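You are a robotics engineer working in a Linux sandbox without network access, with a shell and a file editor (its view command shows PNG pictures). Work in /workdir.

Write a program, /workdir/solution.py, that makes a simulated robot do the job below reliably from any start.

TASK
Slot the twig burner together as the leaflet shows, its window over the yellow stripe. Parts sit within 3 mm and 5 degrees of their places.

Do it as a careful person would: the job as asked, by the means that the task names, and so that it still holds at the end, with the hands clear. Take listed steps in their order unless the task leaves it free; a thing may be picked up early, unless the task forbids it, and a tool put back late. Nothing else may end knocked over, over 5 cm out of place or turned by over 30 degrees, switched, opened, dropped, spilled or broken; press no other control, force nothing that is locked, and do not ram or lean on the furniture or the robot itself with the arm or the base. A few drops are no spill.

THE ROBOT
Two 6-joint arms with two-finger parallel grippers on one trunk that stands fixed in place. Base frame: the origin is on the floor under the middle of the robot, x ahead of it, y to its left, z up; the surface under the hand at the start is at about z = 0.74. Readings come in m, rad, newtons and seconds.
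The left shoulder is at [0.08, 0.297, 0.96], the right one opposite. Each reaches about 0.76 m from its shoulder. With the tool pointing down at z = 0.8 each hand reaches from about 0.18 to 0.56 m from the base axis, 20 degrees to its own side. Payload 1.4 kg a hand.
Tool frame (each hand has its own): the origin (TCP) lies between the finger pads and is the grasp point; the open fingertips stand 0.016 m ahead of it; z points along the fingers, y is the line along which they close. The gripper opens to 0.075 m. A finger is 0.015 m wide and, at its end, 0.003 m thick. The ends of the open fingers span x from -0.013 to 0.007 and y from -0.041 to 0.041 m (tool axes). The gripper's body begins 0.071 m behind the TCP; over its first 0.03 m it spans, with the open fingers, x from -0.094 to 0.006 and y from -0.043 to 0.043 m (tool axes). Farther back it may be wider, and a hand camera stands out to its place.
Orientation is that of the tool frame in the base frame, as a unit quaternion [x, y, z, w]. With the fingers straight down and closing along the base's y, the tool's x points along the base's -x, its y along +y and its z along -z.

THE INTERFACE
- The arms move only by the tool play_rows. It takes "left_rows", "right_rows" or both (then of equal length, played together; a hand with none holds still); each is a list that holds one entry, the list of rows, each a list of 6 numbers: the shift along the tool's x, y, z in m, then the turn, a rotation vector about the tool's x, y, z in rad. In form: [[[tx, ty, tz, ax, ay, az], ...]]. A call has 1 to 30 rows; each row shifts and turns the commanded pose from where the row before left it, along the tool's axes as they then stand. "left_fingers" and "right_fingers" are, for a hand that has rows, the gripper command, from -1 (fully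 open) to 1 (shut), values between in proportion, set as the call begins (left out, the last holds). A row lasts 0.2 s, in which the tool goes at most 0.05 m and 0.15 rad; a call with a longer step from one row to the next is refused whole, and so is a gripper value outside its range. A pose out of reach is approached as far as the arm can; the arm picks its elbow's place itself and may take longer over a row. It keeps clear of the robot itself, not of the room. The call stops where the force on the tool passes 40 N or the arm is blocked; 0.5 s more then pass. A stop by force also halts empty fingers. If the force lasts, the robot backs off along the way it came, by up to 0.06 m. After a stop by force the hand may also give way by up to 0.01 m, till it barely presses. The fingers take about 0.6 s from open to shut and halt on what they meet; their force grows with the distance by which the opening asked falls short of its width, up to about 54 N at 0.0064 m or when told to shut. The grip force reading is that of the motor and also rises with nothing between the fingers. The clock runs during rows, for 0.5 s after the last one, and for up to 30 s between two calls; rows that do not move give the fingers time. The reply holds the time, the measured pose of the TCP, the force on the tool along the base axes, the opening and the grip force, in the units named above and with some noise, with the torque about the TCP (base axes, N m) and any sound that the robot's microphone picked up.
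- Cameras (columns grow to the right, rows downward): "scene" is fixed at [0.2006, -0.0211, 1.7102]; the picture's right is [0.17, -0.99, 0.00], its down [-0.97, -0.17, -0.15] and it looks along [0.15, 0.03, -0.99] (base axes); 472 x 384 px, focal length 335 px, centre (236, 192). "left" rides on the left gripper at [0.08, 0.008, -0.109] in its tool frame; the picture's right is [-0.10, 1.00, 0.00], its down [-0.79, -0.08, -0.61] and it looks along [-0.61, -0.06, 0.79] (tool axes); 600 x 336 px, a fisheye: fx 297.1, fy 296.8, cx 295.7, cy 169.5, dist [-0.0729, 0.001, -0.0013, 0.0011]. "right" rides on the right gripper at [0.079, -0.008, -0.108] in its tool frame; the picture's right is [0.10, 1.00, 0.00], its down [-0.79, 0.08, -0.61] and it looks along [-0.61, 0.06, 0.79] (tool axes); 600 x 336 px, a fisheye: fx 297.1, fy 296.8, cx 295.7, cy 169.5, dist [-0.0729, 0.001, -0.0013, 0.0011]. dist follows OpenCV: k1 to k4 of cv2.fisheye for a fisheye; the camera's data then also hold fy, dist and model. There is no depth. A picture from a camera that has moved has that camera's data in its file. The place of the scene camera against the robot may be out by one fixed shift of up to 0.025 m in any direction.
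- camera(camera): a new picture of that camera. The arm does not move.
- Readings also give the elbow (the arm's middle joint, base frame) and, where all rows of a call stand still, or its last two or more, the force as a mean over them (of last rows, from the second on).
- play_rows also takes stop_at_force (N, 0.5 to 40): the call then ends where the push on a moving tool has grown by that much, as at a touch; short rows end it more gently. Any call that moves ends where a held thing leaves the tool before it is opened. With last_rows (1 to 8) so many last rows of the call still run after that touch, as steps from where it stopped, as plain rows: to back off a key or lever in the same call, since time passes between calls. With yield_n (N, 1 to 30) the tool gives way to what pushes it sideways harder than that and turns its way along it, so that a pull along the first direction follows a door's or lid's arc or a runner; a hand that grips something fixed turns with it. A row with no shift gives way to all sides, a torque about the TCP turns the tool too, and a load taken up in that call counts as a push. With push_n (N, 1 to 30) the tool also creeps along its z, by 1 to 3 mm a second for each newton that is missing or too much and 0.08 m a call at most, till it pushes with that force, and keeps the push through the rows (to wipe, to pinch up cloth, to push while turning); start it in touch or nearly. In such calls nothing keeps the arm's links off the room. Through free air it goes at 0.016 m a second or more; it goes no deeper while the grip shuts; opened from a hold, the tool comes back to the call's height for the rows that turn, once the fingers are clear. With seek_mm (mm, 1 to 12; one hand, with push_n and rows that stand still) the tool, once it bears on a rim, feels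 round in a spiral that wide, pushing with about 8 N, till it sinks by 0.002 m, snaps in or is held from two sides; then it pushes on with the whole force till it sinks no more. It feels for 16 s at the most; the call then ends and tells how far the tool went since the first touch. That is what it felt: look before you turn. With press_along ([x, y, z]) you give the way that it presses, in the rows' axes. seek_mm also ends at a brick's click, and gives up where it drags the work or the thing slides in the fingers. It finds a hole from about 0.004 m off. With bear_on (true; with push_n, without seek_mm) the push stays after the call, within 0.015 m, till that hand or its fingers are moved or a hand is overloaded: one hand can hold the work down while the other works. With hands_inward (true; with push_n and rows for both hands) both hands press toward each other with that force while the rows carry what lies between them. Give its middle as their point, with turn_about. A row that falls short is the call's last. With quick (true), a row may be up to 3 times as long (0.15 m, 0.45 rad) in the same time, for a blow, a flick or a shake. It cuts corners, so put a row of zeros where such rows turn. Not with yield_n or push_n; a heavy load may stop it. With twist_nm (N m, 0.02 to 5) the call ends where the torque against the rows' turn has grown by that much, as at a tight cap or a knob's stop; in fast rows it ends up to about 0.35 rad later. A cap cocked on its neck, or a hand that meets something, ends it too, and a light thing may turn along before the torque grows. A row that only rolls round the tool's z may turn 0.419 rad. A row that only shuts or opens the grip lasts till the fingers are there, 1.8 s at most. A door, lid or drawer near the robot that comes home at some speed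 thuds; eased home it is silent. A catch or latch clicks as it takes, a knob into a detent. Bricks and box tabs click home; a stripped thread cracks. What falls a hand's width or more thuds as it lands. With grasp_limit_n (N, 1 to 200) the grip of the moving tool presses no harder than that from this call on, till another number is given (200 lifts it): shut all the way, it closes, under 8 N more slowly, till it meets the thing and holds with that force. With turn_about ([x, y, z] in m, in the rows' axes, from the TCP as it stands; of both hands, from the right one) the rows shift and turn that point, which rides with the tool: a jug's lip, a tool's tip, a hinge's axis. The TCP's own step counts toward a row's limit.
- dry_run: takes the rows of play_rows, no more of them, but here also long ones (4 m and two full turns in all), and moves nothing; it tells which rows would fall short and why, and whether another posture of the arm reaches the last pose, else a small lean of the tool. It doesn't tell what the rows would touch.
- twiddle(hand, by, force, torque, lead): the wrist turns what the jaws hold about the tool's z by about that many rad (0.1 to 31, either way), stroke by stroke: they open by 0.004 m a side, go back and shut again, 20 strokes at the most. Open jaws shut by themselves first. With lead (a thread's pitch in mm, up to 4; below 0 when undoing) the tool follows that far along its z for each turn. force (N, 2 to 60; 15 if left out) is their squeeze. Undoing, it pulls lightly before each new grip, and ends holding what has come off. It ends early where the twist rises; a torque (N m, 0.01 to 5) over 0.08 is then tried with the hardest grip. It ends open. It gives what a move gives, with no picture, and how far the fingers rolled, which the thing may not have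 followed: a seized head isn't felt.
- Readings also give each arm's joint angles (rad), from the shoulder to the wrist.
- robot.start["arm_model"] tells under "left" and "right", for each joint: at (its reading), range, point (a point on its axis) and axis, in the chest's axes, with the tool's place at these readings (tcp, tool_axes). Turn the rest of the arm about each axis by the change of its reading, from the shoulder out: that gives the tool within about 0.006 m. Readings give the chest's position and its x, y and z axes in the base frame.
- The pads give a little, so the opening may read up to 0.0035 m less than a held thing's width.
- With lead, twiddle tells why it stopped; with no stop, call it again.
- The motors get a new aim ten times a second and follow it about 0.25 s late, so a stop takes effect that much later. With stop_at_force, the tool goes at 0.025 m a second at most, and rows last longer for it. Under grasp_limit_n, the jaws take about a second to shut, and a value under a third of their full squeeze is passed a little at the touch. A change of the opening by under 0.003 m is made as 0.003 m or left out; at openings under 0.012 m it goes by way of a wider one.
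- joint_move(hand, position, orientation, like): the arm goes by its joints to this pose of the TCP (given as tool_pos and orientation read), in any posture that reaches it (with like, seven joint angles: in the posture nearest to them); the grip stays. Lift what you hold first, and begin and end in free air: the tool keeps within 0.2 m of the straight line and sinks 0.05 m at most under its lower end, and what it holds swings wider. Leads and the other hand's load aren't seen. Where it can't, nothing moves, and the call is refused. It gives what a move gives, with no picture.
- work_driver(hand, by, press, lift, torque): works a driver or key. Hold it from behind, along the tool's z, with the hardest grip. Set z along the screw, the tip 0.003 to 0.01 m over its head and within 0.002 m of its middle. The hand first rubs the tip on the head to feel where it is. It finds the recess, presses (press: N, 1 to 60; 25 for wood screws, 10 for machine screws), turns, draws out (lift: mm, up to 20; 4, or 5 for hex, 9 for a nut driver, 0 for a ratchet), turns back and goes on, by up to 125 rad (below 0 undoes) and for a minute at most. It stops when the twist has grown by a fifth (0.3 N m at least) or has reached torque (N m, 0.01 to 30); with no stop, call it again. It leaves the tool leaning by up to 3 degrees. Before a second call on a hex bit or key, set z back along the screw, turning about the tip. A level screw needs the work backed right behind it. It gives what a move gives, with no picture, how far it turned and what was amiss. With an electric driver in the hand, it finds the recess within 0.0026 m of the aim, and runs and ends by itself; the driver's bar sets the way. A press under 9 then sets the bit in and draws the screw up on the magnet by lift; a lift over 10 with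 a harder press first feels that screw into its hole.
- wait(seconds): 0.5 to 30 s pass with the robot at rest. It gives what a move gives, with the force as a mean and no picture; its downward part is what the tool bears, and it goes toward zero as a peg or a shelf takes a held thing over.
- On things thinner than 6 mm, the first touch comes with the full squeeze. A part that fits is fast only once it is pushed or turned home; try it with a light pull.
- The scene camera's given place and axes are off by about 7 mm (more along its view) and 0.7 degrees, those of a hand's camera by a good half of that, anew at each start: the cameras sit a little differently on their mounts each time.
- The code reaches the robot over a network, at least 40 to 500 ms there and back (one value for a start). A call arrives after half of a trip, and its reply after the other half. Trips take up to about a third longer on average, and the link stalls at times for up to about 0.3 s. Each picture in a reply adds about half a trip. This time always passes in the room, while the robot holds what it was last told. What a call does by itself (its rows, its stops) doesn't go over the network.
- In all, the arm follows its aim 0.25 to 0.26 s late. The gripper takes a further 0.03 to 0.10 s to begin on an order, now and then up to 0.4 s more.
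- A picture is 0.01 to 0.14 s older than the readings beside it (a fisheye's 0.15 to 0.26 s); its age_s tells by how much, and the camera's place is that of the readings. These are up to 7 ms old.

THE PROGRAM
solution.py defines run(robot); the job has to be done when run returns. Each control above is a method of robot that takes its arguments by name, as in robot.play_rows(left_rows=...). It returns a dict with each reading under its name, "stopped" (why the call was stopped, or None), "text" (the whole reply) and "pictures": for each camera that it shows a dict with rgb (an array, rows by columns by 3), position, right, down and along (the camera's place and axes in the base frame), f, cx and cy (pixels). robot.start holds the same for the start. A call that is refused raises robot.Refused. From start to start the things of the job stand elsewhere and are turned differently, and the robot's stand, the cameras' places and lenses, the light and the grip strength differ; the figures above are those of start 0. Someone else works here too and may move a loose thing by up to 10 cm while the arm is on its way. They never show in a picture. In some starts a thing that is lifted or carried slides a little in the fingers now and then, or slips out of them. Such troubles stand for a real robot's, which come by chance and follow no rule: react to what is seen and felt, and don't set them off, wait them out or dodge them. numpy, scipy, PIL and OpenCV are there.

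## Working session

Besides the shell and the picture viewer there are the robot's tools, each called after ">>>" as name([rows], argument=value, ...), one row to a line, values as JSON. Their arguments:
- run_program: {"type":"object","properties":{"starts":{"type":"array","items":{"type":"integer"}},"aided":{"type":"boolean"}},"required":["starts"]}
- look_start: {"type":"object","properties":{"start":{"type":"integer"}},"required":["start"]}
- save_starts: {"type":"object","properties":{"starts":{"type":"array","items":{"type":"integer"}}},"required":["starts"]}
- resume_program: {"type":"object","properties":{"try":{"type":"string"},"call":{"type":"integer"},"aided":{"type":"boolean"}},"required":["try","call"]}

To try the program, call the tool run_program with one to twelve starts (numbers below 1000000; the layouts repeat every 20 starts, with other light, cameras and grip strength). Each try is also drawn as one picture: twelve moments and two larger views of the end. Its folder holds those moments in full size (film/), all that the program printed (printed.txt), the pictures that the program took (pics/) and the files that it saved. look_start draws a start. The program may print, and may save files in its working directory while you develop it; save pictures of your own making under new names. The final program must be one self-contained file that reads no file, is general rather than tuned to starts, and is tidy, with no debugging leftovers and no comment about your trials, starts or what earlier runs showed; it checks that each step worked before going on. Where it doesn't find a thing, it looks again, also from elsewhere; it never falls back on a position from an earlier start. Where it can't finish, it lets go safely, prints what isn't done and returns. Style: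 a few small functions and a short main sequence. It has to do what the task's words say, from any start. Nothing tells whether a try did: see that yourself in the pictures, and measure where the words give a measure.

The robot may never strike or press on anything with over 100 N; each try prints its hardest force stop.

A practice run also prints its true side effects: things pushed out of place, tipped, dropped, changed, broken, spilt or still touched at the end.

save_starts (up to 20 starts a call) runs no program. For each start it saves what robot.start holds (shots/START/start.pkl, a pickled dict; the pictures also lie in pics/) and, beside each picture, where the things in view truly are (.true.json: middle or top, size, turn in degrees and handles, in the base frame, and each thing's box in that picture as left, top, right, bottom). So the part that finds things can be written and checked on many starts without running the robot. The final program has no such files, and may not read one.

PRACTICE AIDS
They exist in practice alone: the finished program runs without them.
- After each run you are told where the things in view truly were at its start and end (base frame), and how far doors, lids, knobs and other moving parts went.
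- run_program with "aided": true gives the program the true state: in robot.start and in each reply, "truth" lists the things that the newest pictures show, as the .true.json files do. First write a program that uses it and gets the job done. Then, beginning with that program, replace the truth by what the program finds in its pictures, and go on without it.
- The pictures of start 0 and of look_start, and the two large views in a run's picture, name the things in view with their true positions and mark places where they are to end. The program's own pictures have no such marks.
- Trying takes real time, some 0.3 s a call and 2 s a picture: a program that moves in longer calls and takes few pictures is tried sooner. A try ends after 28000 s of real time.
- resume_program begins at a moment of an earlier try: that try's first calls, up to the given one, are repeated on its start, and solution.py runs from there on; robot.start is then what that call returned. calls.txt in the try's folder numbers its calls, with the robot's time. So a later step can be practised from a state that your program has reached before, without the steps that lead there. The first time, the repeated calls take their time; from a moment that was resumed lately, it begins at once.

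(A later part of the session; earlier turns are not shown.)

```bash
cd /workdir && cat src/50_bench.py src/55_search.py src/60_plan.py
```

```text
# ---------------------------------------------------------------- looking

SIGHT_FLOOR = np.diag(doubt(0.08, 0.04) ** 2)
FAIR, PLAIN = 0.5, 0.62  # shares of a body's edges that have to be met to follow it, and to trust a new find
SLIDE = doubt((1, 0.03, 1), (0.03, 0.85, 0.03))  # the ways in which a part can slide between the pads

Match = namedtuple('Match', 'place firm quality count')


class Deck:
    """The robot's deck, as a thing that may hide what lies beyond and below its front edge."""

    @staticmethod
    def hides(eye, points):
        ahead, _, up = np.array([0.175, 0, 0.866]) - eye
        return (ahead > 0) & ((points - eye) @ (up, 0, -ahead) > 0)


class Overhead(Body):
    """The fixed camera."""
    side = 'scene'

    def camera(self):
        return self.pose, self.slopes()


def relative(eye, body):
    """The believed pose of a body, or of a tool, in a camera's frame, and its slopes."""
    camera, slopes = eye.camera()
    place = body.tool if body is eye else body.pose
    return inverse(camera) @ place, adjoint(inverse(place)) @ (body.slopes() - slopes)


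class Bench:
    """The robot and the things before it."""

    def __init__(self, robot):
        self.robot, self.belief, self.rng = robot, Belief(), np.random.default_rng(1)
        self.arms = [Arm(robot, self.belief, side) for side in ('left', 'right')]
        self.foot = Body(self.belief, 'foot plate', foot_shape(), stripe=STRIPE)
        self.parts = make_parts(self.belief, self.foot)
        self.combs = make_combs(self.belief, self.parts)
        self.leaflet = Body(self.belief, 'leaflet', Shape(block(0, 100, -240, 240, 0, 297), piece=200))
        self.overhead = Overhead(self.belief, 'scene camera', None)
        self.overhead.put(Picture(robot.start['pictures']['scene']).given, doubt(17, 0.7))
        self.wary, self.surveyed = True, False
        self.lenses = {arm: Picture(robot.start['pictures'][arm.side]) for arm in self.arms}

    @property
    def bodies(self):
        return [body for body in [self.foot, self.leaflet] + self.combs + self.parts if body.place is not None]

    def other(self, arm):
        return self.arms[1 - self.arms.index(arm)]

    def covers(self, camera, but):
        """The shapes that may hide something, with their poses in the camera's frame."""
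        back = inverse(camera)
        return ([(body.shape, back @ body.pose) for body in self.bodies if body not in but]
                + [(arm.shape, back @ arm.tool) for arm in self.arms if arm not in but])

    def riders(self, base):
        return [part for part in self.parts if part.berth and part.berth.base is base]

    def whole(self, base):
        """The shape of a thing together with the parts that stand in it."""
        return Shape(base.shape.faces + [[carry(part.berth.place, loop * MM) / MM for loop in face]
                                         for part in self.riders(base) for face in part.shape.faces])

    def rack(self, base):
        """Believes the parts that stand in a comb or on the foot plate to be at their places in it."""
        for part in self.riders(base):
            part.put(part.berth.place, doubt((2 if base.wooden else 0.5, 0.4, 0.3), (0.8, 0.2, 0.3)), base)

    def jog(self, thing, shift):
        """Allows for a thing having slid on the table by about so many mm."""
        thing.loosen(doubt((shift, shift, 0), (0, 0, shift * 0.7)))
        self.rack(thing)

    def snap(self, eye):
        picture = Picture(self.robot.camera(camera=eye.side)['pictures'][eye.side])
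        if eye in self.arms:
            eye.arrive(picture.given @ inverse(eye.mount), eye.angles)
        return picture

    def chart(self, picture, eye, but=()):
        cube = np.vstack([np.eye(3), -np.eye(3)])
        covers = [carry(body.pose, body.shape.a) for body in self.bodies if body not in but]
        covers += [ball[:3] + ball[3] * cube for arm in self.arms if arm is not eye for ball in arm.balls(arm.angles, arm.opening)]
        return Chart(picture, eye.camera()[0], covers)

    def search(self, eye, things):
        """Looks for these things all over a new picture, the plainest first, and returns those that seem to be there."""
        def scan(thing):
            unfound = [body for other in things if other not in found for body in [other] + self.riders(other)]
            return self.chart(picture, eye, unfound).find(thing, self.whole(thing))

        picture, found = self.snap(eye), []
        for thing in sorted(things, key=lambda thing: len(things) > 1 and -scan(thing).quality):
            rough = scan(thing)
            say('  search', eye.side, thing.name, round(float(rough.quality), 2), step_of(eye.camera()[0] @ rough.place)[[0, 1, 5]] * (1e3, 1e3, 1 / DEG))
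            if rough.quality > 0.27:
                thing.put(eye.camera()[0] @ rough.place, doubt((60, 60, 0.2), (0.1, 0.1, 20)))
                self.belief.learn(lambda: relative(eye, thing), rough.place, rough.firm)
                self.rack(thing)
                found.append(thing)
        return found

    def take_bearing(self, arm, thing):
        """Finds a thing that stands some way from where a hand's camera expects it; tells whether it was plainly seen."""
        picture = self.snap(arm)
        rough = self.chart(picture, arm, self.bodies).find(thing, self.whole(thing), anywhere=False)
        match = self.match(picture, arm, thing, whole=True, rough=rough)
        say('  bearing', arm.side, thing.name, round(float(rough.quality), 2), round(float(match.quality), 2), match.count)
        return self.accept(match, arm, thing) and self.sight(picture, arm, thing, PLAIN)

    def match(self, picture, arm, body, slack=0, whole=False, rough=None):
        """Lays a body, or the arm's own fingers, on a picture: its pose in the camera's frame, the information
        in that, the share of its edge pieces that were met and the number of those that should be seen."""
        (place, slopes), camera = relative(arm, body), arm.camera()[0]
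        spread = self.belief.spread(slopes) + 4 * SIGHT_FLOOR + slack
        if rough:
            place, spread = rough.place, inverse(rough.firm + inverse(spread))
        shape = self.whole(body) if whole else body.shape
        covers = self.covers(camera, [body] + self.riders(body) * whole)
        for _ in range(4):
            edges = Edges(picture, shape, place, covers + [(shape, place)])
            if len(edges.index) < 12:
                return Match(place, None, 0, 0)
            edges.match(spread, self.rng)
            place = stepped(place, edges.step)
            spread = inverse(edges.firm / 60 + inverse(spread))
            if np.abs(edges.slope @ edges.step).max() < 1.5:
                break
        hidden = Deck.hides(camera[:3, 3], carry(camera @ place, shape.point[edges.index]))
        met = edges.met[~hidden | (edges.size[:, 0] > 0.03)]
        firm = np.linalg.solve(np.eye(6) + edges.firm @ SIGHT_FLOOR * (400 if whole else 1), edges.firm)
        return Match(place, firm, met.sum() / max(len(met), 1), len(met))

    def sight(self, picture, arm, body, least=FAIR):
        """Learns from a picture where a body is, and whether a held one has slid in the fingers.
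        Tells whether it was there, or None if too little of it can be seen."""
        if self.riders(body) and self.belief.spread(relative(arm, body)[1])[0, 0] > (2.5 * MM) ** 2:
            self.accept(self.match(picture, arm, body, whole=True), arm, body)
        match = self.match(picture, arm, body)
        if body is not arm and body.holder:
            slid = self.match(picture, arm, body, body.slack(6 * SLIDE))
            if slid.count > 25 and slid.quality > max(match.quality + 0.1, 0.6):
                body.loosen(6 * SLIDE)
                match = slid
        return self.accept(match, arm, body, least)

    def accept(self, match, arm, body, least=FAIR):
        if match.count < 12 or match.quality < least:
            return False if match.count > 30 else None
        self.belief.learn(lambda: relative(arm, body), match.place, match.firm)
        return True

    def look(self, arm, *bodies):
        """Takes a picture and sights the foot plate and these bodies; tells for each whether it was there."""
        picture = self.snap(arm)
        return {body: self.sight(picture, arm, body) for body in dict.fromkeys((self.foot,) + bodies)}

    def blur(self, arm, tool, bodies, focus):
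        """How unsure the bodies' poses round a point would stay after a picture from this pose of the tool."""
        camera = tool @ inverse(arm.tool) @ arm.camera()[0]
        covers = self.covers(camera, [arm]) + [(arm.shape, inverse(camera) @ tool), (Deck, inverse(camera))]
        total = 0
        for body in bodies:
            slope = Edges(self.lenses[arm], body.shape, inverse(camera) @ body.pose, covers).slope
            lever = adjoint(pose(-carry(inverse(body.pose), focus)))
            left = lever @ inverse(slope.T @ slope / 2 + np.diag(doubt(3, 3) ** -2)) @ lever.T
            total += np.diag(left) @ (1, 1, 0.5, 0.002, 0.002, 0.003)
        return np.sqrt(total)


# ---------------------------------------------------------------- searching the table

CELL = 2.5 * MM
MAP = np.stack(np.meshgrid(np.arange(0.12, 0.82, CELL), np.arange(-0.52, 0.52, CELL), [TABLE], indexing='ij'), -1)[:, :, 0]


class Chart:
    """A picture laid out as maps of level planes over the table, leaving out what known shapes cover."""

    def __init__(self, picture, camera, covers):
        self.picture, self.back, self.levels = picture, inverse(camera), {}
        self.free = np.ones(picture.rgb.shape[:2], np.float32)
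        for points in covers:
            points = carry(self.back, points)
            if np.any(points[:, 2] > 0.02):
                outline = cv2.convexHull(np.int32(picture.project(points[points[:, 2] > 0.02])))
                cv2.fillConvexPoly(self.free, outline, 0)

    def level(self, height):
        """The tones at this height, where they count, and the direction of their edges as a doubled angle."""
        if height not in self.levels:
            points = carry(self.back, MAP + height * Z)
            pixels = self.picture.project(points)
            tones = self.picture.read(self.picture.tones, pixels)
            shown = self.picture.read(self.free, pixels) * self.picture.shows(pixels) * (points[..., 2] > 0)
            bright = cv2.GaussianBlur(tones[..., :1], (0, 0), 1.5)[..., None] + 6
            down, along = np.gradient(cv2.GaussianBlur(tones, (0, 0), 0.5), axis=(0, 1))
            slope = (down + 1j * along) / bright
            grain = (slope ** 2).sum(2) / ((np.abs(slope) ** 2).sum(2) + 0.06 ** 2) * shown
            self.levels[height] = tones, shown, cv2.GaussianBlur(np.dstack([grain.real, grain.imag]), (0, 0), 0.7)
        return self.levels[height]

    def find(self, body, shape, anywhere=True):
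        """A rough match, in the camera's frame, of a body that stands anywhere or near its believed place."""
        points, reaches = upper_edges(shape)
        heights, half = np.round(points[:, 2] / 0.008) * 0.008, body.shape.half / MM
        tones, shown, _ = self.level(0.016)
        yellow = np.clip(tones[..., 1] / (tones[..., 0] + 3) * 2.5 - 0.3, 0, 1) * shown
        best, yaws = (-1, None), np.arange(-180, 180, 5) if body.stripe else np.arange(-90, 90, 5)
        for yaw in yaws if anywhere else step_of(body.pose)[5] / DEG + np.arange(-12, 13, 4):
            turn = np.exp(1j * yaw * DEG)
            warm = np.minimum(averaged(yellow, (-half[0], half[0], -half[1], half[1]), turn), 0.3)
            score = 0.3 * averaged(yellow, body.stripe, turn) - 0.25 if body.stripe else warm - 0.3 if body.wooden else -warm
            if not anywhere:
                score = score / 2 - 20 * np.sum((MAP - body.pose[:3, 3]) ** 2, 2)
            normals = -(reaches * turn) ** 2 / np.abs(reaches) / np.abs(reaches).sum()
            for height in set(heights):
                here, grain = heights == height, self.level(height)[2]
                spots = points[here] @ (1, 1j, 0) * turn
                score += gathered(grain[..., 0], spots, normals[here].real) + gathered(grain[..., 1], spots, normals[here].imag)
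            if score.max() > best[0]:
                best = score.max(), pose(MAP.reshape(-1, 3)[score.argmax()], yaw * DEG * Z)
        place = self.back @ best[1]
        sight = unit(inverse(place)[:3, 3])
        return Match(place, block_diag((np.eye(3) - np.outer(sight, sight)) / 0.006 ** 2, np.diag(Z) / (2.5 * DEG) ** 2), best[0], 0)

    def leaflet(self):
        """The middle of the leaflet's lower edge, where white begins, with y along that edge."""
        tones, shown, _ = self.level(0)
        pale = tones[..., 0] - np.abs(tones[..., 1])
        white = (np.clip(3 * pale / np.percentile(pale[shown > 0.5], 96) - 1.2, 0, 1) - 0.2) * shown
        patches = {(0, 12, -210, 210): 1, (0, 80, -210, 210): 1, (-12, 0, -210, 210): -1, (-80, 0, -210, 210): -2}
        yaws = np.arange(-15, 15.1, 2.5) * DEG
        scores = np.array([sum(weight * averaged(white, patch, turn) for patch, weight in patches.items())
                           for turn in np.exp(1j * yaws)]) * (MAP[..., 0] > 0.45)
        yaw, row, column = np.unravel_index(scores.argmax(), scores.shape)
        return pose(MAP[row, column], yaws[yaw] * Z)


def upper_edges(shape):
    """Points on the edges that a shape shows from above, and the edges' directions as x + iy."""
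    seen = np.maximum(shape.normal[shape.face[shape.edge], 2], shape.normal[shape.beside[shape.edge], 2]) > 0.9
    seen &= ~shape.hides(2 * Z, shape.point)
    points = [(shape.point + share * shape.reach)[seen] for share in (-2 / 3, 0, 2 / 3)]
    return np.vstack(points), np.tile(shape.reach[seen] @ (1, 1j, 0), 3)


def gathered(image, spots, weights):
    """For each cell of a map, the weighted sum of the map at these spots (x + iy) round it."""
    radius = int(np.abs(spots).max() / CELL) + 2
    cells, kernel = np.round(spots / CELL) + radius * (1 + 1j), np.zeros((2 * radius + 1,) * 2, np.float32)
    np.add.at(kernel, (cells.real.astype(int), cells.imag.astype(int)), weights)
    return cv2.filter2D(np.float32(image), -1, kernel, borderType=cv2.BORDER_CONSTANT)


def averaged(image, patch, turn):
    """For each cell of a map, its mean over a turned patch (x0, x1, y0, y1 in mm) round that cell."""
    spots = (np.linspace(*patch[:2], 40)[:, None] + 1j * np.linspace(*patch[2:], 80)).ravel() * MM
    return gathered(image, spots * turn, 1 / len(spots))


# ---------------------------------------------------------------- planning

TOP = ((0.5, 0, TABLE - 0.5), (1, 1, 0.5))
TRUNK = [((-0.1, 0, 0.826), (0.262, 0.45, 0.028)), ((0, 0, 1), (0.07, 0.07, 1))]  # the deck and the mast
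UNSEEN = ((0.5, 0, TABLE), (0.33, 0.5, 0.16))  # where things may stand that have not been found

Grip = namedtuple('Grip', 'arm hold lean span flip')


def box_gap(balls, boxes):
    """How far each set of balls stays from these boxes, each given by its pose and its half sizes."""
    gap = np.full(balls.shape[:-1], 1.)
    for place, half in boxes:
        out = np.abs(carry(inverse(place), balls[..., :3])) - half
        gap = np.minimum(gap, np.linalg.norm(np.maximum(out, 0), axis=-1) + np.minimum(out.max(-1), 0))
    return (gap - balls[..., 3]).min(-1)


def clearance(bench, arm, angles, opening, skip=(), keep_out=(), fingers=True):
    """How far the arm stays in each posture from the table, the things on it, the trunk and the other arm."""
    balls, other = arm.balls(angles, opening), bench.other(arm)
    trunk = [(pose(middle), half) for middle, half in TRUNK]
    boxes = [(pose(middle), half) for middle, half in [TOP] + [UNSEEN] * bench.wary]
    boxes += [body.box for body in bench.bodies if body.holder is not arm and body not in skip]
    gaps = [box_gap(balls if fingers else balls[..., :9 + len(HAND_BALLS), :], boxes), box_gap(balls, trunk),
            box_gap(arm.balls(angles, opening, truly=False), trunk) - 0.008]
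    for ball in [] if other in skip else np.vstack([other.balls(other.angles, other.opening), *keep_out]):
        gaps.append((np.linalg.norm(balls[..., :3] - ball[:3], axis=-1) - balls[..., 3]).min(-1) - ball[3] - 0.018)
    return np.min(gaps, 0)


def waypoints(bench, arm, ends):
    """Postures above and round the ends of a way and between them, with the hand tilted as at the ends or more."""
    tools = arm.chain.forward(ends)[0]
    middles = [pose((tools[0, :3, 3] + tools[1, :3, 3]) / 2, tool[:3, :3]) for tool in tools]
    anywhere = [pose(bench.rng.uniform((0.22, -0.35, 0.9), (0.5, 0.35, 1.08)), tool[:3, :3]) for tool in list(tools) * 20]
    vias = []
    for tool in list(tools) + middles:
        back = unit((arm.chain.points[0] - tool[:3, 3]) * (1, 1, 0))
        side = np.cross(Z, back)
        for up, lean in ((0.025, 0), (0.05, 0), (0.09, 0), (0.13, 0), (0.18, 0), (0.06, 0.2), (0.1, 0.35), (0.15, 0.5)):
            for away in (0 * back, 0.05 * back, 0.11 * back, 0.07 * side, -0.07 * side):
                vias.append(pose(tool[:3, 3] + up * Z + away, lean * side) @ pose(turn=tool[:3, :3]))
    angles, room = arm.chain.solve(vias + anywhere)
    return angles[room > 0.08]


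def route(bench, arm, goal, opening):
    """The postures of a short free way to this posture, or None."""
    def gaps(angles):
        return clearance(bench, arm, angles, opening)

    ends = np.array([arm.angles, goal])
    spots, tight = arm.chain.forward(ends)[0][:, :3, 3], gaps(ends)
    for margin in (0.022, 0.012):
        nodes = np.vstack([ends, waypoints(bench, arm, ends)])
        gap = np.r_[1, 1, gaps(nodes[2:])]
        nodes, gap = nodes[gap > margin], gap[gap > margin]
        length = np.linalg.norm((nodes[:, None] - nodes) * (4, 4, 3, 2, 1.5, 1), axis=2)
        cost = length + 0.3 + 10 * np.maximum(0.06 - gap, 0)
        free = set()
        for _ in range(400):
            before = dijkstra(cost, indices=0, return_predecessors=True)[1]
            if before[1] < 0:
                break
            way = [1]
            while way[0]:
                way.insert(0, before[way[0]])
            for a, b in set(zip(way, way[1:])) - free:
                angles = np.linspace(nodes[a], nodes[b], int(length[a, b] * 8) + 5)
                gone = np.linalg.norm(arm.chain.forward(angles)[0][:, None, :3, 3] - spots, axis=2)
                if np.any(gaps(angles) < np.minimum(margin, (tight - 0.002 + 0.15 * gone).min(1))):
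                    cost[a, b] = cost[b, a] = 0
                    cost[[a, b]] *= 1.03
                    break
                free.add((a, b))
            else:
                return nodes[way[1:]]


def go(bench, arm, goal, opening=None):
    """Takes the tool to this pose through free air."""
    for _ in range(3):
        way = route(bench, arm, arm.posture(goal), max(arm.opening, opening or 0))
        if way is None:
            continue
        if arm.travel(way, pace=0.025 if arm.held else 0.04, rest=2, opening=opening):
            return
        if np.linalg.norm(step_of(inverse(arm.tool) @ goal) * (1, 1, 1, 0.1, 0.1, 0.1)) < 0.02:
            return
    raise Trouble(f'the {arm.side} hand finds no free way')


def park(bench, arm):
    goal = pointing((0.29, 0.41 * arm.sign, 1), 15 * arm.sign, 10)
    if np.linalg.norm(arm.tool[:3, 3] - goal[:3, 3]) > 0.04:
        go(bench, arm, goal)


def watch(bench, arm, bodies, focus, keep_out=()):
    """Takes the arm's camera to where it sees these bodies best round a point; tells whether it got there."""
    tools = []
    for yaw in range(-165, 181, 15):
        for pitch in range(0, 61, 12):
            for distance, tilt in ((0.16, 18), (0.2, 12), (0.2, 24), (0.25, 18), (0.25, 30), (0.32, 24), (0.36, 20)):
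                spot = arm.mount[:3, 3] + distance * np.array([-np.sin(tilt * DEG), 0, np.cos(tilt * DEG)])
                tools.append(pointing(focus, yaw, pitch) @ pose(-spot))
    tools = np.array(tools)
    angles, room = arm.postures(tools)
    tools, angles = tools[room > 0.12], angles[room > 0.12]
    free = clearance(bench, arm, angles, 0.075, keep_out=keep_out) > 0.02
    tools = bench.rng.permutation(tools[free])[:70]
    for tool in sorted(tools, key=lambda tool: bench.blur(arm, tool, bodies, focus))[:8]:
        with suppress(Trouble):
            go(bench, arm, tool, 0.075)
            return True
    return False


def headroom(bench, part):
    """How far a part has to rise to be clear of what it stands in."""
    points = carry(part.pose, part.shape.point)
    balls = np.c_[points, np.full(len(points), MM)]
    tops = [carry(body.pose, body.shape.a)[:, 2].max() for body in bench.bodies
            if body is not part and box_gap(balls, [body.box]) < 0]
    return max(tops, default=TABLE + 0.012) - points[:, 2].min() + 0.018


def strain(bench, arm, part, tools, lift):
    """A cost for holding the part at each of these tool poses and so much higher; infinite where it cannot be done."""
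    angles, room = arm.postures(np.concatenate([tools, raised(tools, lift)]))
    opening = min(max(part.spans) * MM + 0.02, 0.075)
    gap = clearance(bench, arm, angles, opening, [part, bench.other(arm)], fingers=False)
    room, gap = room.reshape(2, -1).min(0), gap.reshape(2, -1).min(0)
    failures = sum(np.abs(angles[:len(tools)] - posture).max(1) < 0.15 for posture in part.failed)
    cost = np.interp(room, (0, 0.05, 0.25), (3, 1.2, 0)) + np.interp(gap, (0, 0.004, 0.02), (2.5, 1, 0)) + failures
    return np.where((room > 0.01) & (gap > 0), cost, np.inf)


def best_grip(bench, part, berth):
    """The best way to take a part and set it on this berth, or None."""
    options = list(product(range(0, 360, 180 // len(part.spans)), range(-25, 61, 5), part.shifts))
    holds = np.array([part.grip(*option) for option in options])
    base = np.array([abs(pitch - 15) / 30 + (yaw % 180) / 120 + abs(shift) / 60 for yaw, pitch, shift in options])
    best = (np.inf, None)
    for arm in bench.arms:
        picks = {lean: strain(bench, arm, part, part.pose @ part.leaning(lean) @ holds, headroom(bench, part)) + abs(lean) / 20
                 for lean in part.leans}
        seats = {flip: strain(bench, arm, part, berth.base.pose @ berth.place @ pose(turn=flip * DEG * Z) @ holds, berth.entry + 0.02)
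                 for flip in (0, 180)}
        for lean, flip in product(picks, seats):
            cost = base + picks[lean] + seats[flip]
            index = cost.argmin()
            if cost[index] < best[0]:
                span = part.spans[options[index][0] % 180 // 90] * MM
                best = cost[index], Grip(arm, holds[index], lean, span, pose(turn=flip * DEG * Z))
                chosen = options[index] + (lean, round(float(picks[lean][index]), 1), round(float(seats[flip][index]), 1))
    if best[1]: say('  grip', best[1].arm.side, chosen)
    return best[1]
```

```bash
cd /workdir && cat src/65_fitting.py
```

```text
# ---------------------------------------------------------------- slotting in

def facing(part, berth):
    """The pose of a berth, turned whichever way round lies nearer to the part."""
    place = berth.base.pose @ berth.place
    return place if place[:3, 0] @ part.pose[:3, 0] > 0 else place @ pose(turn=np.pi * Z)


def sits(part, berth):
    """Whether the part's lower end is believed to be down in this berth."""
    corners = np.array(list(product((-1, 1), (-1, 1), (0,)))) * part.shape.half
    miss = (carry(inverse(facing(part, berth)) @ part.pose, corners) - corners) / MM
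    return np.all(np.abs(miss) < (4 if berth is part.seat else 9, 4, 4.5)) and miss[:, 2].mean() < 3


class Fitting:
    """Moves a held part about a berth. Offsets are in mm and degrees, and count from where its leading corner
    is level with the rim; x and y point to the two walls that this corner is to find."""

    def __init__(self, bench, part, berth, flip):
        self.bench, self.part, self.arm, self.berth = bench, part, part.holder, berth
        self.place, self.depth, self.eyes = berth.place @ flip, berth.entry / MM, []
        self.sides = bench.parts[3:5] if berth is part.seat and part in bench.parts[5:7] else []
        self.cornered = berth is part.seat and part.corner.any()
        aside = self.place[:3, 3] * (1, 1, 0)
        outward = self.place[:3, 1] @ (aside if aside.any() else carry(inverse(berth.base.pose), self.arm.chain.points[0]))
        self.signs = np.array([np.sign(inverse(part.place)[0, 0]), np.sign(outward) or 1, 1])
        self.corner = pose(part.corner * self.signs)

    @property
    def rim(self):
        return raised(self.berth.base.pose @ self.place, self.berth.entry) @ self.corner

    @property
    def offset(self):
        return (inverse(self.rim) @ self.part.pose @ self.corner)[:3, 3] * self.signs / MM

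    def goal(self, x, y, z, roll=0, pitch=0):
        """The tool's pose for these offsets. Where the slits guide the part, they are left some play to do so."""
        step = np.r_[self.signs * (x, y, z) * MM, -roll * self.signs[1] * DEG, pitch * self.signs[0] * DEG, 0]
        if self.sides and self.eyes and self.offset[2] < -10:
            play = doubt((0, 1, 0), (0.7, 0, 0.7))
            step += np.clip(step_of(inverse(self.rim) @ self.part.pose @ self.corner) - step, -play, play)
        return stepped(self.rim, step) @ inverse(self.part.place @ self.corner)

    def post_lookout(self):
        """Brings the free hand's camera to where it sees the part go in, if there is such a place."""
        other, self.eyes = self.bench.other(self.arm), []
        tools = [self.goal(0, 0, z) for z in (-self.depth, -self.depth / 2, 35)] + [self.goal(0, 0, 0, 6, 5)]
        swept = [self.arm.balls(self.arm.posture(tool), 0.03) for tool in tools]
        found = watch(self.bench, other, [self.part, self.berth.base] + self.sides, self.rim[:3, 3], swept)
        self.eyes, self.lag = [other] * found + [self.arm], self.arm.aim @ inverse(self.arm.tool)

    def line_up(self):
        """Sights the held part and its berth; tells whether the berth is still about where it was."""
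        bench, base = self.bench, self.berth.base
        for shift in (0.7, 4):
            bench.jog(base, shift)
            for side in self.sides:
                side.loosen(doubt(0.3, (0.3 if bench.parts[5].done else 3, 0, 0.3)))
            seen = [bench.look(eye, base, self.part, *(self.sides or bench.riders(base)))[base] for eye in self.eyes]
            if True in seen or False not in seen:
                return True
        return False

    def hover(self, *offsets):
        """Comes down to these offsets and tells whether the way was free; if so, notes how far the aim lies from the tool."""
        goal = self.goal(*offsets)
        self.arm.glide(raised(goal, 7 * MM))
        self.arm.settle(raised(goal, 5 * MM), 1.5 * MM, 2)
        for _ in range(2):
            self.arm.glide(goal, pace=3 * MM)
            if self.offset[2] < offsets[2] + 4:
                self.lag = self.arm.aim @ inverse(self.arm.tool)
                return True
        return False

    def relax(self):
        """Stops pressing."""
        self.arm.sweep([self.lag @ self.arm.tool], 8 * MM)

    def back_out(self):
        self.relax()
        for level in np.linspace(self.offset[2], 18, int(abs(self.offset[2] - 18) / 30) + 2)[1:]:
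            self.arm.glide(self.goal(*self.offset[:2] * (1, not self.sides), level + 4), pace=8 * MM)

    def aim(self, x, y, z, roll=0, pitch=0, bear_x=0, bear_y=0):
        """The aim for these offsets. To bear sideways, the wrist is told to swing the corner so much farther."""
        rim, wrist = self.rim, self.arm.chain.forward(self.arm.angles)[1][4]
        swing = np.cross(rim[:3, :3] @ (self.signs * (bear_x, bear_y, 0) * MM), Z) / (wrist[2] - rim[2, 3])
        rise = max(np.cross(swing, rim[:3, 3] - wrist)[2], 0)
        return pose(wrist - rise * Z, swing) @ pose(-wrist) @ self.lag @ self.goal(x, y, z, roll, pitch)

    def push(self, *stops, pace=2.5 * MM):
        """Aims at these offsets in turn; the soft joints yield to what the part meets."""
        self.arm.sweep([self.aim(*stop) for stop in stops], pace, 0.02)
        say('    ', np.array(stops[-1]), self.offset)
        return self.offset

    def find_wall(self, tilt):
        """Draws the leading corner across the rim until it drops in and meets the wall."""
        landed = self.push((-3, -3, -3.5, *tilt))[2]
        for bear in range(6, 31, 6) if landed < 3 else ():
            _, across, height = self.push((-3, -3, -3.5 - bear / 15, *tilt, 0, bear), pace=1.2 * MM)
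            dropped = height < min(landed - 0.9, 0.3) or height < -2.5
            if across > (-1 if dropped else 5):
                return dropped
        return landed < 3

    def corner_first(self, roll=5, pitch=4):
        """Sets one corner into the pocket, draws it to the two walls and then rights the part."""
        self.arm.settle(self.goal(-3, 6, 22, roll, pitch), 3 * MM, 2)
        self.arm.glide(self.goal(-3, 4, 10, roll, pitch), pace=8 * MM)
        if not self.hover(-3, -3, 3, roll, pitch) or not self.find_wall((roll, pitch)):
            return
        if self.push((-3, 0, -6, roll, pitch, 0, 8), (-3, 0, -9, roll, pitch, 0, 3))[2] > -1:
            return
        bear, x = 8, -3
        for _ in range(5):
            bear, before = bear + min(2.5 - x, 7), x
            x = self.push((0, 0, -8, roll, pitch, bear, 4))[0]
            if x > -0.2 or -1.7 < x < before + 0.3:
                break
        firm = 8 if self.part.corner[1] > 0.02 else 3
        self.push((0, 0, -8, roll, pitch, bear, 1.35 * firm), (0, 0, -9, 0, pitch, bear, firm),
                  (0, 0, -12, 0, -0.5, bear - 3, firm), (0, 0, -self.depth - 9))

    def lower(self, x, z, y=0, pitch=0):
        """Steers down to this height, and tells whether it got there."""
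        for level in np.linspace(self.offset[2], z, int(abs(self.offset[2] - z) / 14) + 2)[1:]:
            for _ in range(2):
                self.arm.glide(self.goal(x, y, level, 0, pitch), pace=4 * MM)
                say('     lower', detail(self), np.array([x, y, level, pitch]), self.offset)
                if self.offset[2] < level + 3.5:
                    break
            else:
                self.relax()
                return False
        return True

    def steer(self, *offsets):
        self.arm.settle(self.goal(*offsets), 1 * MM)
        say('     steer', detail(self), np.array(offsets), self.offset)

    def ease(self, x, z, pitch=0):
        """Lowers the part; where it jams, backs off a little and goes on."""
        for _ in range(3):
            if self.lower(x, z, 0, pitch):
                return True
            self.steer(x, 0, self.offset[2] + 8, 0, pitch)
        return False

    def straight(self):
        """Sets the part down level, and where it stays on the rim tries again a little to either side."""
        self.hover(0, 0, 4)
        for y in (0, 0.8, -0.8, 1.6, -1.6):
            self.steer(0, y, 2.5)
            if self.lower(0, -5.5, y):
                return self.lower(0, -self.depth - 3)

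    def face(self, side):
        """Makes the slit for this side plate the leading corner, and returns the offset at which it catches that
        plate: a little short of where the plate leans to, since from there it can only yield back."""
        spots = carry(inverse(self.berth.base.pose @ self.place) @ side.pose, np.array([(-48, 0, 62), (48, 0, 62)]) * MM)
        along = spots[np.abs(spots[:, 1]).argmin(), 0]
        self.signs[0] = np.sign(along)
        self.corner = pose(48 * MM * self.signs[0] * X)
        return 0.8 * (abs(along) / MM - 48)

    def catch(self, side, pitch, depth, righting=0.):
        """Brings a slit over its side plate, which any touch may tip, and lowers it onto that plate,
        losing `righting` degrees of tilt for each mm of lean so that the other slit does not bind."""
        x = self.face(side)
        for turn in range(8):
            if abs(x - self.offset[0]) > 1 or not -54 < self.offset[2] < -48:
                self.steer(x, 0, -51.5, 0, pitch)
            self.line_up()
            x = self.face(side)
            say('     side', np.array([x]), self.offset)
            if abs(x - self.offset[0]) < 1.2 + turn / 6 and self.lower(x, depth, pitch=pitch + righting * max(x, 0)):
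                return True
        return False

    def interlock(self, pitch=5.5):
        """Slides an end plate down the slits of the side plates: so far to one side that both their mouths guide
        its lower edge, and tilted, so that its own slits catch one plate after the other."""
        second, first = sorted(self.sides, key=self.face)
        x = np.clip(5 - self.face(second), 0, 5)
        self.face(first)
        self.hover(x, 0, 5, 0, pitch)
        self.steer(x, 0, 4, 0, pitch)
        if self.ease(x, -49, pitch) and self.catch(first, pitch, -63.5) and self.catch(second, -pitch, -61, 0.35):
            if self.ease(0, -66) and self.ease(0, -110):
                self.lower(0, -114)

    def insert(self):
        """Tells whether the part has gone all the way down."""
        self.interlock() if self.sides else self.corner_first() if self.cornered else self.straight()
        return self.offset[2] < 3.5 - self.depth
```

```bash
cd /workdir && cat src/70_job.py
```

```text
# ---------------------------------------------------------------- finding

def withdraw(bench):
    """Lifts the hands over whatever may stand about, and parks them."""
    for arm in bench.arms:
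        if arm.tool[2, 3] < 0.93:
            arm.glide(raised(arm.tool, 0.93 - arm.tool[2, 3]))
    bench.wary = True
    for arm in bench.arms:
        park(bench, arm)


def nearest_arm(bench, point):
    return min((arm for arm in bench.arms if not arm.held), key=lambda arm: np.linalg.norm(arm.chain.points[0] - point))


def lookouts(bench, overhead):
    """The fixed camera, and then those on the free hands at several places over the table."""
    if overhead:
        yield bench.overhead
    for spot, arm in product(((0.32, 0.1), (0.26, 0.2), (0.42, 0.2), (0.3, 0.28)), bench.arms):
        if not arm.held:
            x, y = spot + bench.rng.uniform(-0.03, 0.03, 2)
            park(bench, bench.other(arm))
            with suppress(Trouble):
                go(bench, arm, pointing((x, y * arm.sign, 0.97), 0, 0), 0.075)
            yield arm


def confirm(bench, arm, thing):
    """Tells whether a close look bears out that a thing is about where it is believed to be."""
    park(bench, bench.other(arm))
    watch(bench, arm, [thing], thing.pose[:3, 3])
    return bench.take_bearing(arm, thing)


def locate(bench, missing, overhead=True):
    """Searches the table for these things until each has been confirmed."""
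    withdraw(bench)
    for eye in lookouts(bench, overhead):
        former = {body: body.place for thing in missing for body in [thing] + bench.riders(thing)}
        for thing in bench.search(eye, missing):
            bench.jog(thing, 12)
            if confirm(bench, nearest_arm(bench, thing.pose[:3, 3]), thing):
                missing.remove(thing)
            else:
                for body in [thing] + bench.riders(thing):
                    body.place = former[body]
        if not missing:
            bench.wary = not bench.surveyed
            return
    raise Trouble(f'the {missing[0].name} is not to be found')


def survey(bench):
    """Finds everything, and learns from it how far each arm is from its readings."""
    things = bench.combs + [bench.parts[7], bench.parts[0]]
    for arm in bench.arms:
        bench.sight(bench.lenses[arm], arm, arm)
    withdraw(bench)
    edge = bench.chart(bench.snap(bench.overhead), bench.overhead, bench.bodies).leaflet() @ pose(turn=24 * DEG * Y)
    bench.leaflet.put(inverse(bench.overhead.pose) @ edge, doubt(3, 1), bench.overhead)
    locate(bench, [bench.foot])
    arm = bench.other(nearest_arm(bench, bench.foot.pose[:3, 3]))
    if not any(confirm(bench, arm, bench.foot) for _ in range(4)):
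        raise Trouble(f'the {arm.side} camera does not find the foot plate')
    locate(bench, list(things))
    for arm in bench.arms:
        park(bench, bench.other(arm))
        with suppress(Trouble):
            go(bench, arm, pointing((0.33, 0.17 * arm.sign, 0.98), 0, 0))
        bench.look(arm, arm, *things, *bench.parts)
    bench.wary, bench.surveyed = False, True


def base_of(part):
    return part.berth.base if part.berth else part


def in_place(bench, arm, part, shift):
    """Looks at a part that waits to be taken, allowing for a shift; tells whether it is still there (None: hidden)."""
    bench.jog(base_of(part), shift)
    seen = bench.look(arm, base_of(part), part)
    return seen[base_of(part)] is not False and seen[part]


def find_again(bench, arm, part):
    """Looks closely at a part that waits to be taken, and tells whether it is about where it is believed to be."""
    for shift, bodies in ((3, [part]), (14, [part, base_of(part)])):
        watch(bench, arm, bodies, carry(part.pose, part.height * Z))
        if in_place(bench, arm, part, shift):
            return True
    return False


def landings(bench, part):
    """Where a part may have dropped to: for each of its seat, its comb and the table below, the body that gives
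    the frame, the places in that frame and how far off they may be."""
    seat, below = part.seat, pose((*part.pose[:2, 3], TABLE + 0.008), step_of(part.pose)[5] * Z)
    if np.linalg.norm((below - facing(part, seat))[:2, 3]) < 0.06:
        yield seat.base, [raised(seat.place, share * seat.entry) for share in (0, 0.5, 1)], doubt((5, 3, 2), (4, 2, 2))
    if part.slot:
        taken = [other.berth for other in bench.parts]
        slots = [other.slot for other in bench.parts if other.slot and other.slot not in taken and other.slot.base is part.slot.base]
        yield part.slot.base, [slot.place @ pose(x * X) for slot in slots for x in (0, -0.025, 0.025)], doubt((10, 0.4, 1), (1, 1.5, 0.4))
        falls = [pose((x * MM, y * MM, 0), yaw * DEG * Z) @ pose(turn=lean * DEG * X)
                 for x, y, yaw, lean in bench.rng.normal(0, (15, 25, 12, 70), (500, 4)).clip(-90, 90)]
        yield bench.foot, list(inverse(bench.foot.pose) @ below @ np.array([np.eye(4)] + falls)), doubt((10, 10, 6), (6, 3, 6))


def recognise(bench, arm, part, base, places, doubts):
    """Believes a part to be near whichever of these places a picture bears out best; tells whether a second one agrees."""
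    part.put(places[0], doubts, base)
    watch(bench, arm, [part, base], carry(part.pose, part.shape.middle))
    picture, matches = bench.snap(arm), []
    bench.jog(base, 3)
    bench.sight(picture, arm, base)
    for place in places:
        part.put(place, doubts, base)
        matches.append(bench.match(picture, arm, part))
    best = np.argmax([match.quality * match.count / (match.count + 15) for match in matches])
    say('  guesses', np.sort([m.quality * 100 for m in matches])[::-1][:10], matches[best].count, matches[best].quality, step_of(arm.camera()[0] @ matches[best].place) / doubt(1, 1))
    part.put(places[best], doubts, base)
    if not bench.accept(matches[best], arm, part, PLAIN):
        return False
    watch(bench, arm, [part], carry(part.pose, part.shape.middle))
    picture = bench.snap(arm)
    bench.sight(picture, arm, bench.foot)
    part.loosen(doubt(1.5, 1))
    return bench.sight(picture, arm, part, PLAIN)


def seek(bench, part, overhead):
    """Finds a part that has left the fingers or is not where it stood."""
    part.berth = None
    withdraw(bench)
    for base, places, doubts in 2 * list(landings(bench, part)):
        arm = nearest_arm(bench, carry(base.pose, places[0][:3, 3]))
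        park(bench, bench.other(arm))
        if recognise(bench, arm, part, base, places, doubts):
            part.berth, bench.wary = part.seat if sits(part, part.seat) else None, False
            return
    if part.slot:
        raise Trouble(f'the {part.name} has fallen and is not to be found')
    locate(bench, [part], overhead)


# ---------------------------------------------------------------- taking

def choose_grip(bench, part):
    grip = best_grip(bench, part, part.seat)
    if grip is None:
        raise Trouble(f'no hand reaches both the {part.name} and its place')
    park(bench, bench.other(grip.arm))
    return grip


def close_in(bench, part, grip, opening):
    """Brings the open fingers round a part, looking again on the way; tells whether it stayed where it was."""
    def goal(height):
        return part.stance @ pose(height * Z) @ part.leaning(grip.lean) @ grip.hold

    go(bench, grip.arm, goal(part.hold + 0.025), opening)
    for height, shift in ((part.hold + 0.006, 1.5), (0, 0.7)):
        if in_place(bench, grip.arm, part, shift) is False or not grip.arm.glide(goal(height)):
            return False
        grip.arm.settle(goal(height))
    if in_place(bench, grip.arm, part, 0.7) is False:
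        return False
    grip.arm.settle(goal(0))
    return True


def take(bench, part):
    """One try at taking a part up; returns the grip if it worked."""
    if not find_again(bench, choose_grip(bench, part).arm, part):
        return None
    grip = choose_grip(bench, part)
    arm, opening = grip.arm, min(grip.span + 0.022, 0.075)
    with suppress(Trouble):
        if close_in(bench, part, grip, opening):
            arm.grip(0)
            note('gripped', arm, part)
            if abs(arm.opening - grip.span) < 0.002 + 0.03 * grip.span:
                return grip if lift(bench, part, grip) else None
            arm.grip(opening)
    part.failed.append(arm.posture(part.pose @ part.leaning(grip.lean) @ grip.hold))


def lift(bench, part, grip):
    """Raises a part that has just been gripped, and so centred between the pads, out of what it stands in.
    Tells whether it came free; if its comb comes along, both are set down again."""
    arm, start, clear, berth = grip.arm, grip.arm.tool, raised(grip.arm.tool, headroom(bench, part)), part.berth
    part.home = part.slot or part.home or Berth(bench.foot, inverse(bench.foot.pose) @ part.pose, 6 * MM)
    off = step_of(inverse(arm.tool) @ part.stance @ part.leaning(grip.lean) @ grip.hold) * (1, 0, 1, 0, 1, 0)
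    part.hand_to(arm, stepped(np.eye(4), off) @ inverse(grip.hold), doubt((1.5, 0.25, 1.5), (0.25 + abs(grip.lean) / 4, 1.5, 0.3)))
    part.berth = None
    arm.glide(clear, rest=2)
    arm.settle(clear, 4 * MM, 2)
    part.loosen(0.7 * SLIDE)
    if berth:
        bench.jog(berth.base, 2)
    seen = bench.look(arm, *[berth.base] if berth else [], part)
    note('lifted', arm, part)
    if berth and seen[berth.base] is False:
        say('  * comb lifted')
        arm.glide(start, pace=4 * MM)
        let_go(arm)
        part.berth = berth
    return bool(part.holder)


def check_hold(bench, arm, *eyes):
    """Sees how the held part now sits in the fingers."""
    arm.held.loosen(0.7 * SLIDE)
    for eye in (arm,) + eyes:
        bench.look(eye, arm.held)


# ---------------------------------------------------------------- fitting

def fit(bench, part, berth, flip=np.eye(4)):
    """Sets a held part into a berth and lets go."""
    fitting, arm = Fitting(bench, part, berth, flip), part.holder
    for _ in range(5):
        if not fitting.eyes:
            go(bench, arm, fitting.goal(0, 20 * (fitting.cornered and part.slot is not None), 20))
            check_hold(bench, arm)
            fitting.post_lookout()
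            checkpoint(bench, 'fit ' + part.name)
        if not fitting.line_up():
            locate(bench, [berth.base])
            fitting.eyes = []
            continue
        if fitting.insert():
            bench.jog(berth.base, 0.5)
            check_hold(bench, arm, *fitting.eyes[:-1])
            note('tried', arm, part)
            if sits(part, berth):
                return release(bench, fitting)
        fitting.back_out()
        check_hold(bench, arm)
        note('missed', arm, part)
    part.failed.append(arm.posture(fitting.goal(0, 0, -fitting.depth)))
    raise Trouble(f'the {part.name} does not go in')


def let_go(arm):
    """Takes the strain out of the arm, so that the hand does not spring away, opens it and lifts it."""
    arm.held.leave_hand()
    arm.sweep([raised(arm.read, 2 * MM)], 0.045, 0.14)
    arm.grip(min(arm.grasp + 0.013, 0.075))
    arm.glide(raised(arm.tool, 0.045))


def release(bench, fitting):
    part, arm = fitting.part, fitting.arm
    let_go(arm)
    part.loosen(doubt(0.6, (3 if part in bench.parts[1:5] else 0.7, 0.5, 0.5)))
    for eye in fitting.eyes:
        bench.look(eye, part)
    note('left', arm, part)
    if sits(part, fitting.berth) and fitting.berth in (part.seat, part.slot):
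        part.berth = fitting.berth
    park(bench, bench.other(arm))


def liner_tops(bench, arm):
    """How far from the middle of the burner the top of each liner is seen to be."""
    liners = bench.parts[1:3]
    for _ in range(3):
        watch(bench, arm, liners, carry(bench.foot.pose, 0.11 * Z))
        bench.jog(bench.foot, 0.5)
        for liner in liners:
            liner.put(liner.seat.place @ pose(turn=np.sign(liner.seat.place[1, 3]) * 3.5 * DEG * X), doubt(0.4, (4, 0.3, 0.4)), bench.foot)
        seen = bench.look(arm, *liners)
        if all(seen[liner] for liner in liners):
            break
    return [carry(inverse(bench.foot.pose) @ liner.pose, liner.height * Z)[1] for liner in liners]


def right_liners(bench):
    """Looks whether a liner has tipped inward, and pushes it back with the shut fingers."""
    arm = min(bench.arms, key=lambda arm: np.linalg.norm(arm.tool[:3, 3] - bench.foot.pose[:3, 3]))
    park(bench, bench.other(arm))
    for _ in range(4):
        tops = liner_tops(bench, arm)
        say('  liner tops', np.array(tops) / MM)
        top = min(tops, key=abs)
        if abs(top) > 0.029:
            return
        start, end = (bench.foot.pose @ pointing((0, y, 0.123), 0, 15) for y in (top - 0.019 * np.sign(top), 0.024 * np.sign(top)))
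        go(bench, arm, raised(start, 0.035), 0)
        arm.glide(start)
        arm.settle(start, 2 * MM)
        arm.glide(end, pace=1.5 * MM)
        arm.glide(end, pace=1.5 * MM)
        arm.glide(raised(arm.tool, 0.04))
    raise Trouble('a liner does not stand upright')


def inspect(bench):
    """Looks the burner over from two sides; a part that does not sit in its place is no longer counted as done."""
    enclosed = bench.parts[:3] if bench.parts[4].done else bench.parts[:1] if bench.parts[2].done else []
    placed, seen = [part for part in bench.parts if part.done and part not in enclosed], []
    bench.jog(bench.foot, 1)
    for part in placed:
        part.loosen(doubt(1.2, (2.5 if part in bench.parts[1:5] else 0.7, 0.7, 0.5)))
    for arm in bench.arms:
        if watch(bench, arm, [bench.foot] + placed[-4:], carry(bench.foot.pose, 0.1 * Z)):
            seen.append(bench.look(arm, *placed[::-1]))
        park(bench, arm)
    for part in placed:
        found = {look[part] for look in seen}
        note('inspected', arm, part)
        if False in found and True not in found or not sits(part, part.seat):
            part.berth = None


# ---------------------------------------------------------------- the job

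def assemble(bench, part):
    """Takes a part to its place; where it is not found, slips from the fingers or stays askew, looks for it again."""
    for turn in range(7):
        try:
            grip = take(bench, part)
            if grip:
                fit(bench, part, part.seat, grip.flip)
        except Slip:
            say('  * slip', part.name, step_of(part.pose)[:3] / MM)
            let_go(part.holder)
            checkpoint(bench, 'slip ' + part.name)
        if part.berth and not part.done and turn % 3 < 2:
            locate(bench, [part.berth.base], overhead=turn % 3 == 0)
        elif not part.done:
            seek(bench, part, overhead=turn % 2 == 0)
        if part.done:
            return
    raise Trouble(f'the {part.name} could not be taken to its place')


def set_aside(bench, arm):
    """Lowers the held part onto the freest spot of the table before the arm."""
    spots = np.array([[(x, y * arm.sign, TABLE + 0.03, 0)] for x in np.arange(0.28, 0.47, 0.03) for y in np.arange(-0.1, 0.21, 0.03)])
    spot = spots[box_gap(spots, [body.box for body in bench.bodies if not body.holder]).argmax(), 0, :3]
    go(bench, arm, pose(spot - arm.held.pose[:3, 3]) @ arm.tool)
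    arm.glide(raised(arm.tool, -0.035), stop_at_force=10)


def free_hands(bench):
    """Puts back what is held and parks the hands."""
    for arm in bench.arms:
        for put_down in (lambda: fit(bench, arm.held, arm.held.home), lambda: set_aside(bench, arm)):
            bench.wary = not bench.surveyed
            with suppress(Trouble, Slip, bench.robot.Refused):
                if arm.held:
                    put_down()
        if arm.held:
            let_go(arm)
    with suppress(Trouble, bench.robot.Refused):
        withdraw(bench)
    bench.wary = False


def build(bench):
    """Goes on with the first part that is not in its place, and ends with a look at the whole."""
    for _ in range(2 * len(bench.parts)):
        done = [part.done for part in bench.parts]
        if done != sorted(done, reverse=True) and any(done[max(done.index(False), 4) + 1:]):
            raise Trouble(f'the {bench.parts[done.index(False)].name} has left its place under other parts')
        part = bench.parts[done.index(False)]
        if part in (bench.parts[5], bench.parts[7]):
            right_liners(bench)
        checkpoint(bench, 'pick ' + part.name)
        assemble(bench, part)
        if bench.parts[-1].done:
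            inspect(bench)
        if all(part.done for part in bench.parts):
            return


def run(robot):
    bench = Bench(robot)
    for _ in range(4):
        try:
            inspect(bench) if bench.surveyed else survey(bench)
            build(bench)
            break
        except (Trouble, robot.Refused) as trouble:
            print(f'Setback: {trouble}.')
            say('  * setback', trouble)
        finally:
            free_hands(bench)
    for part in bench.parts:
        if not part.done:
            print(f'Not done: the {part.name} is not in its place.')
```

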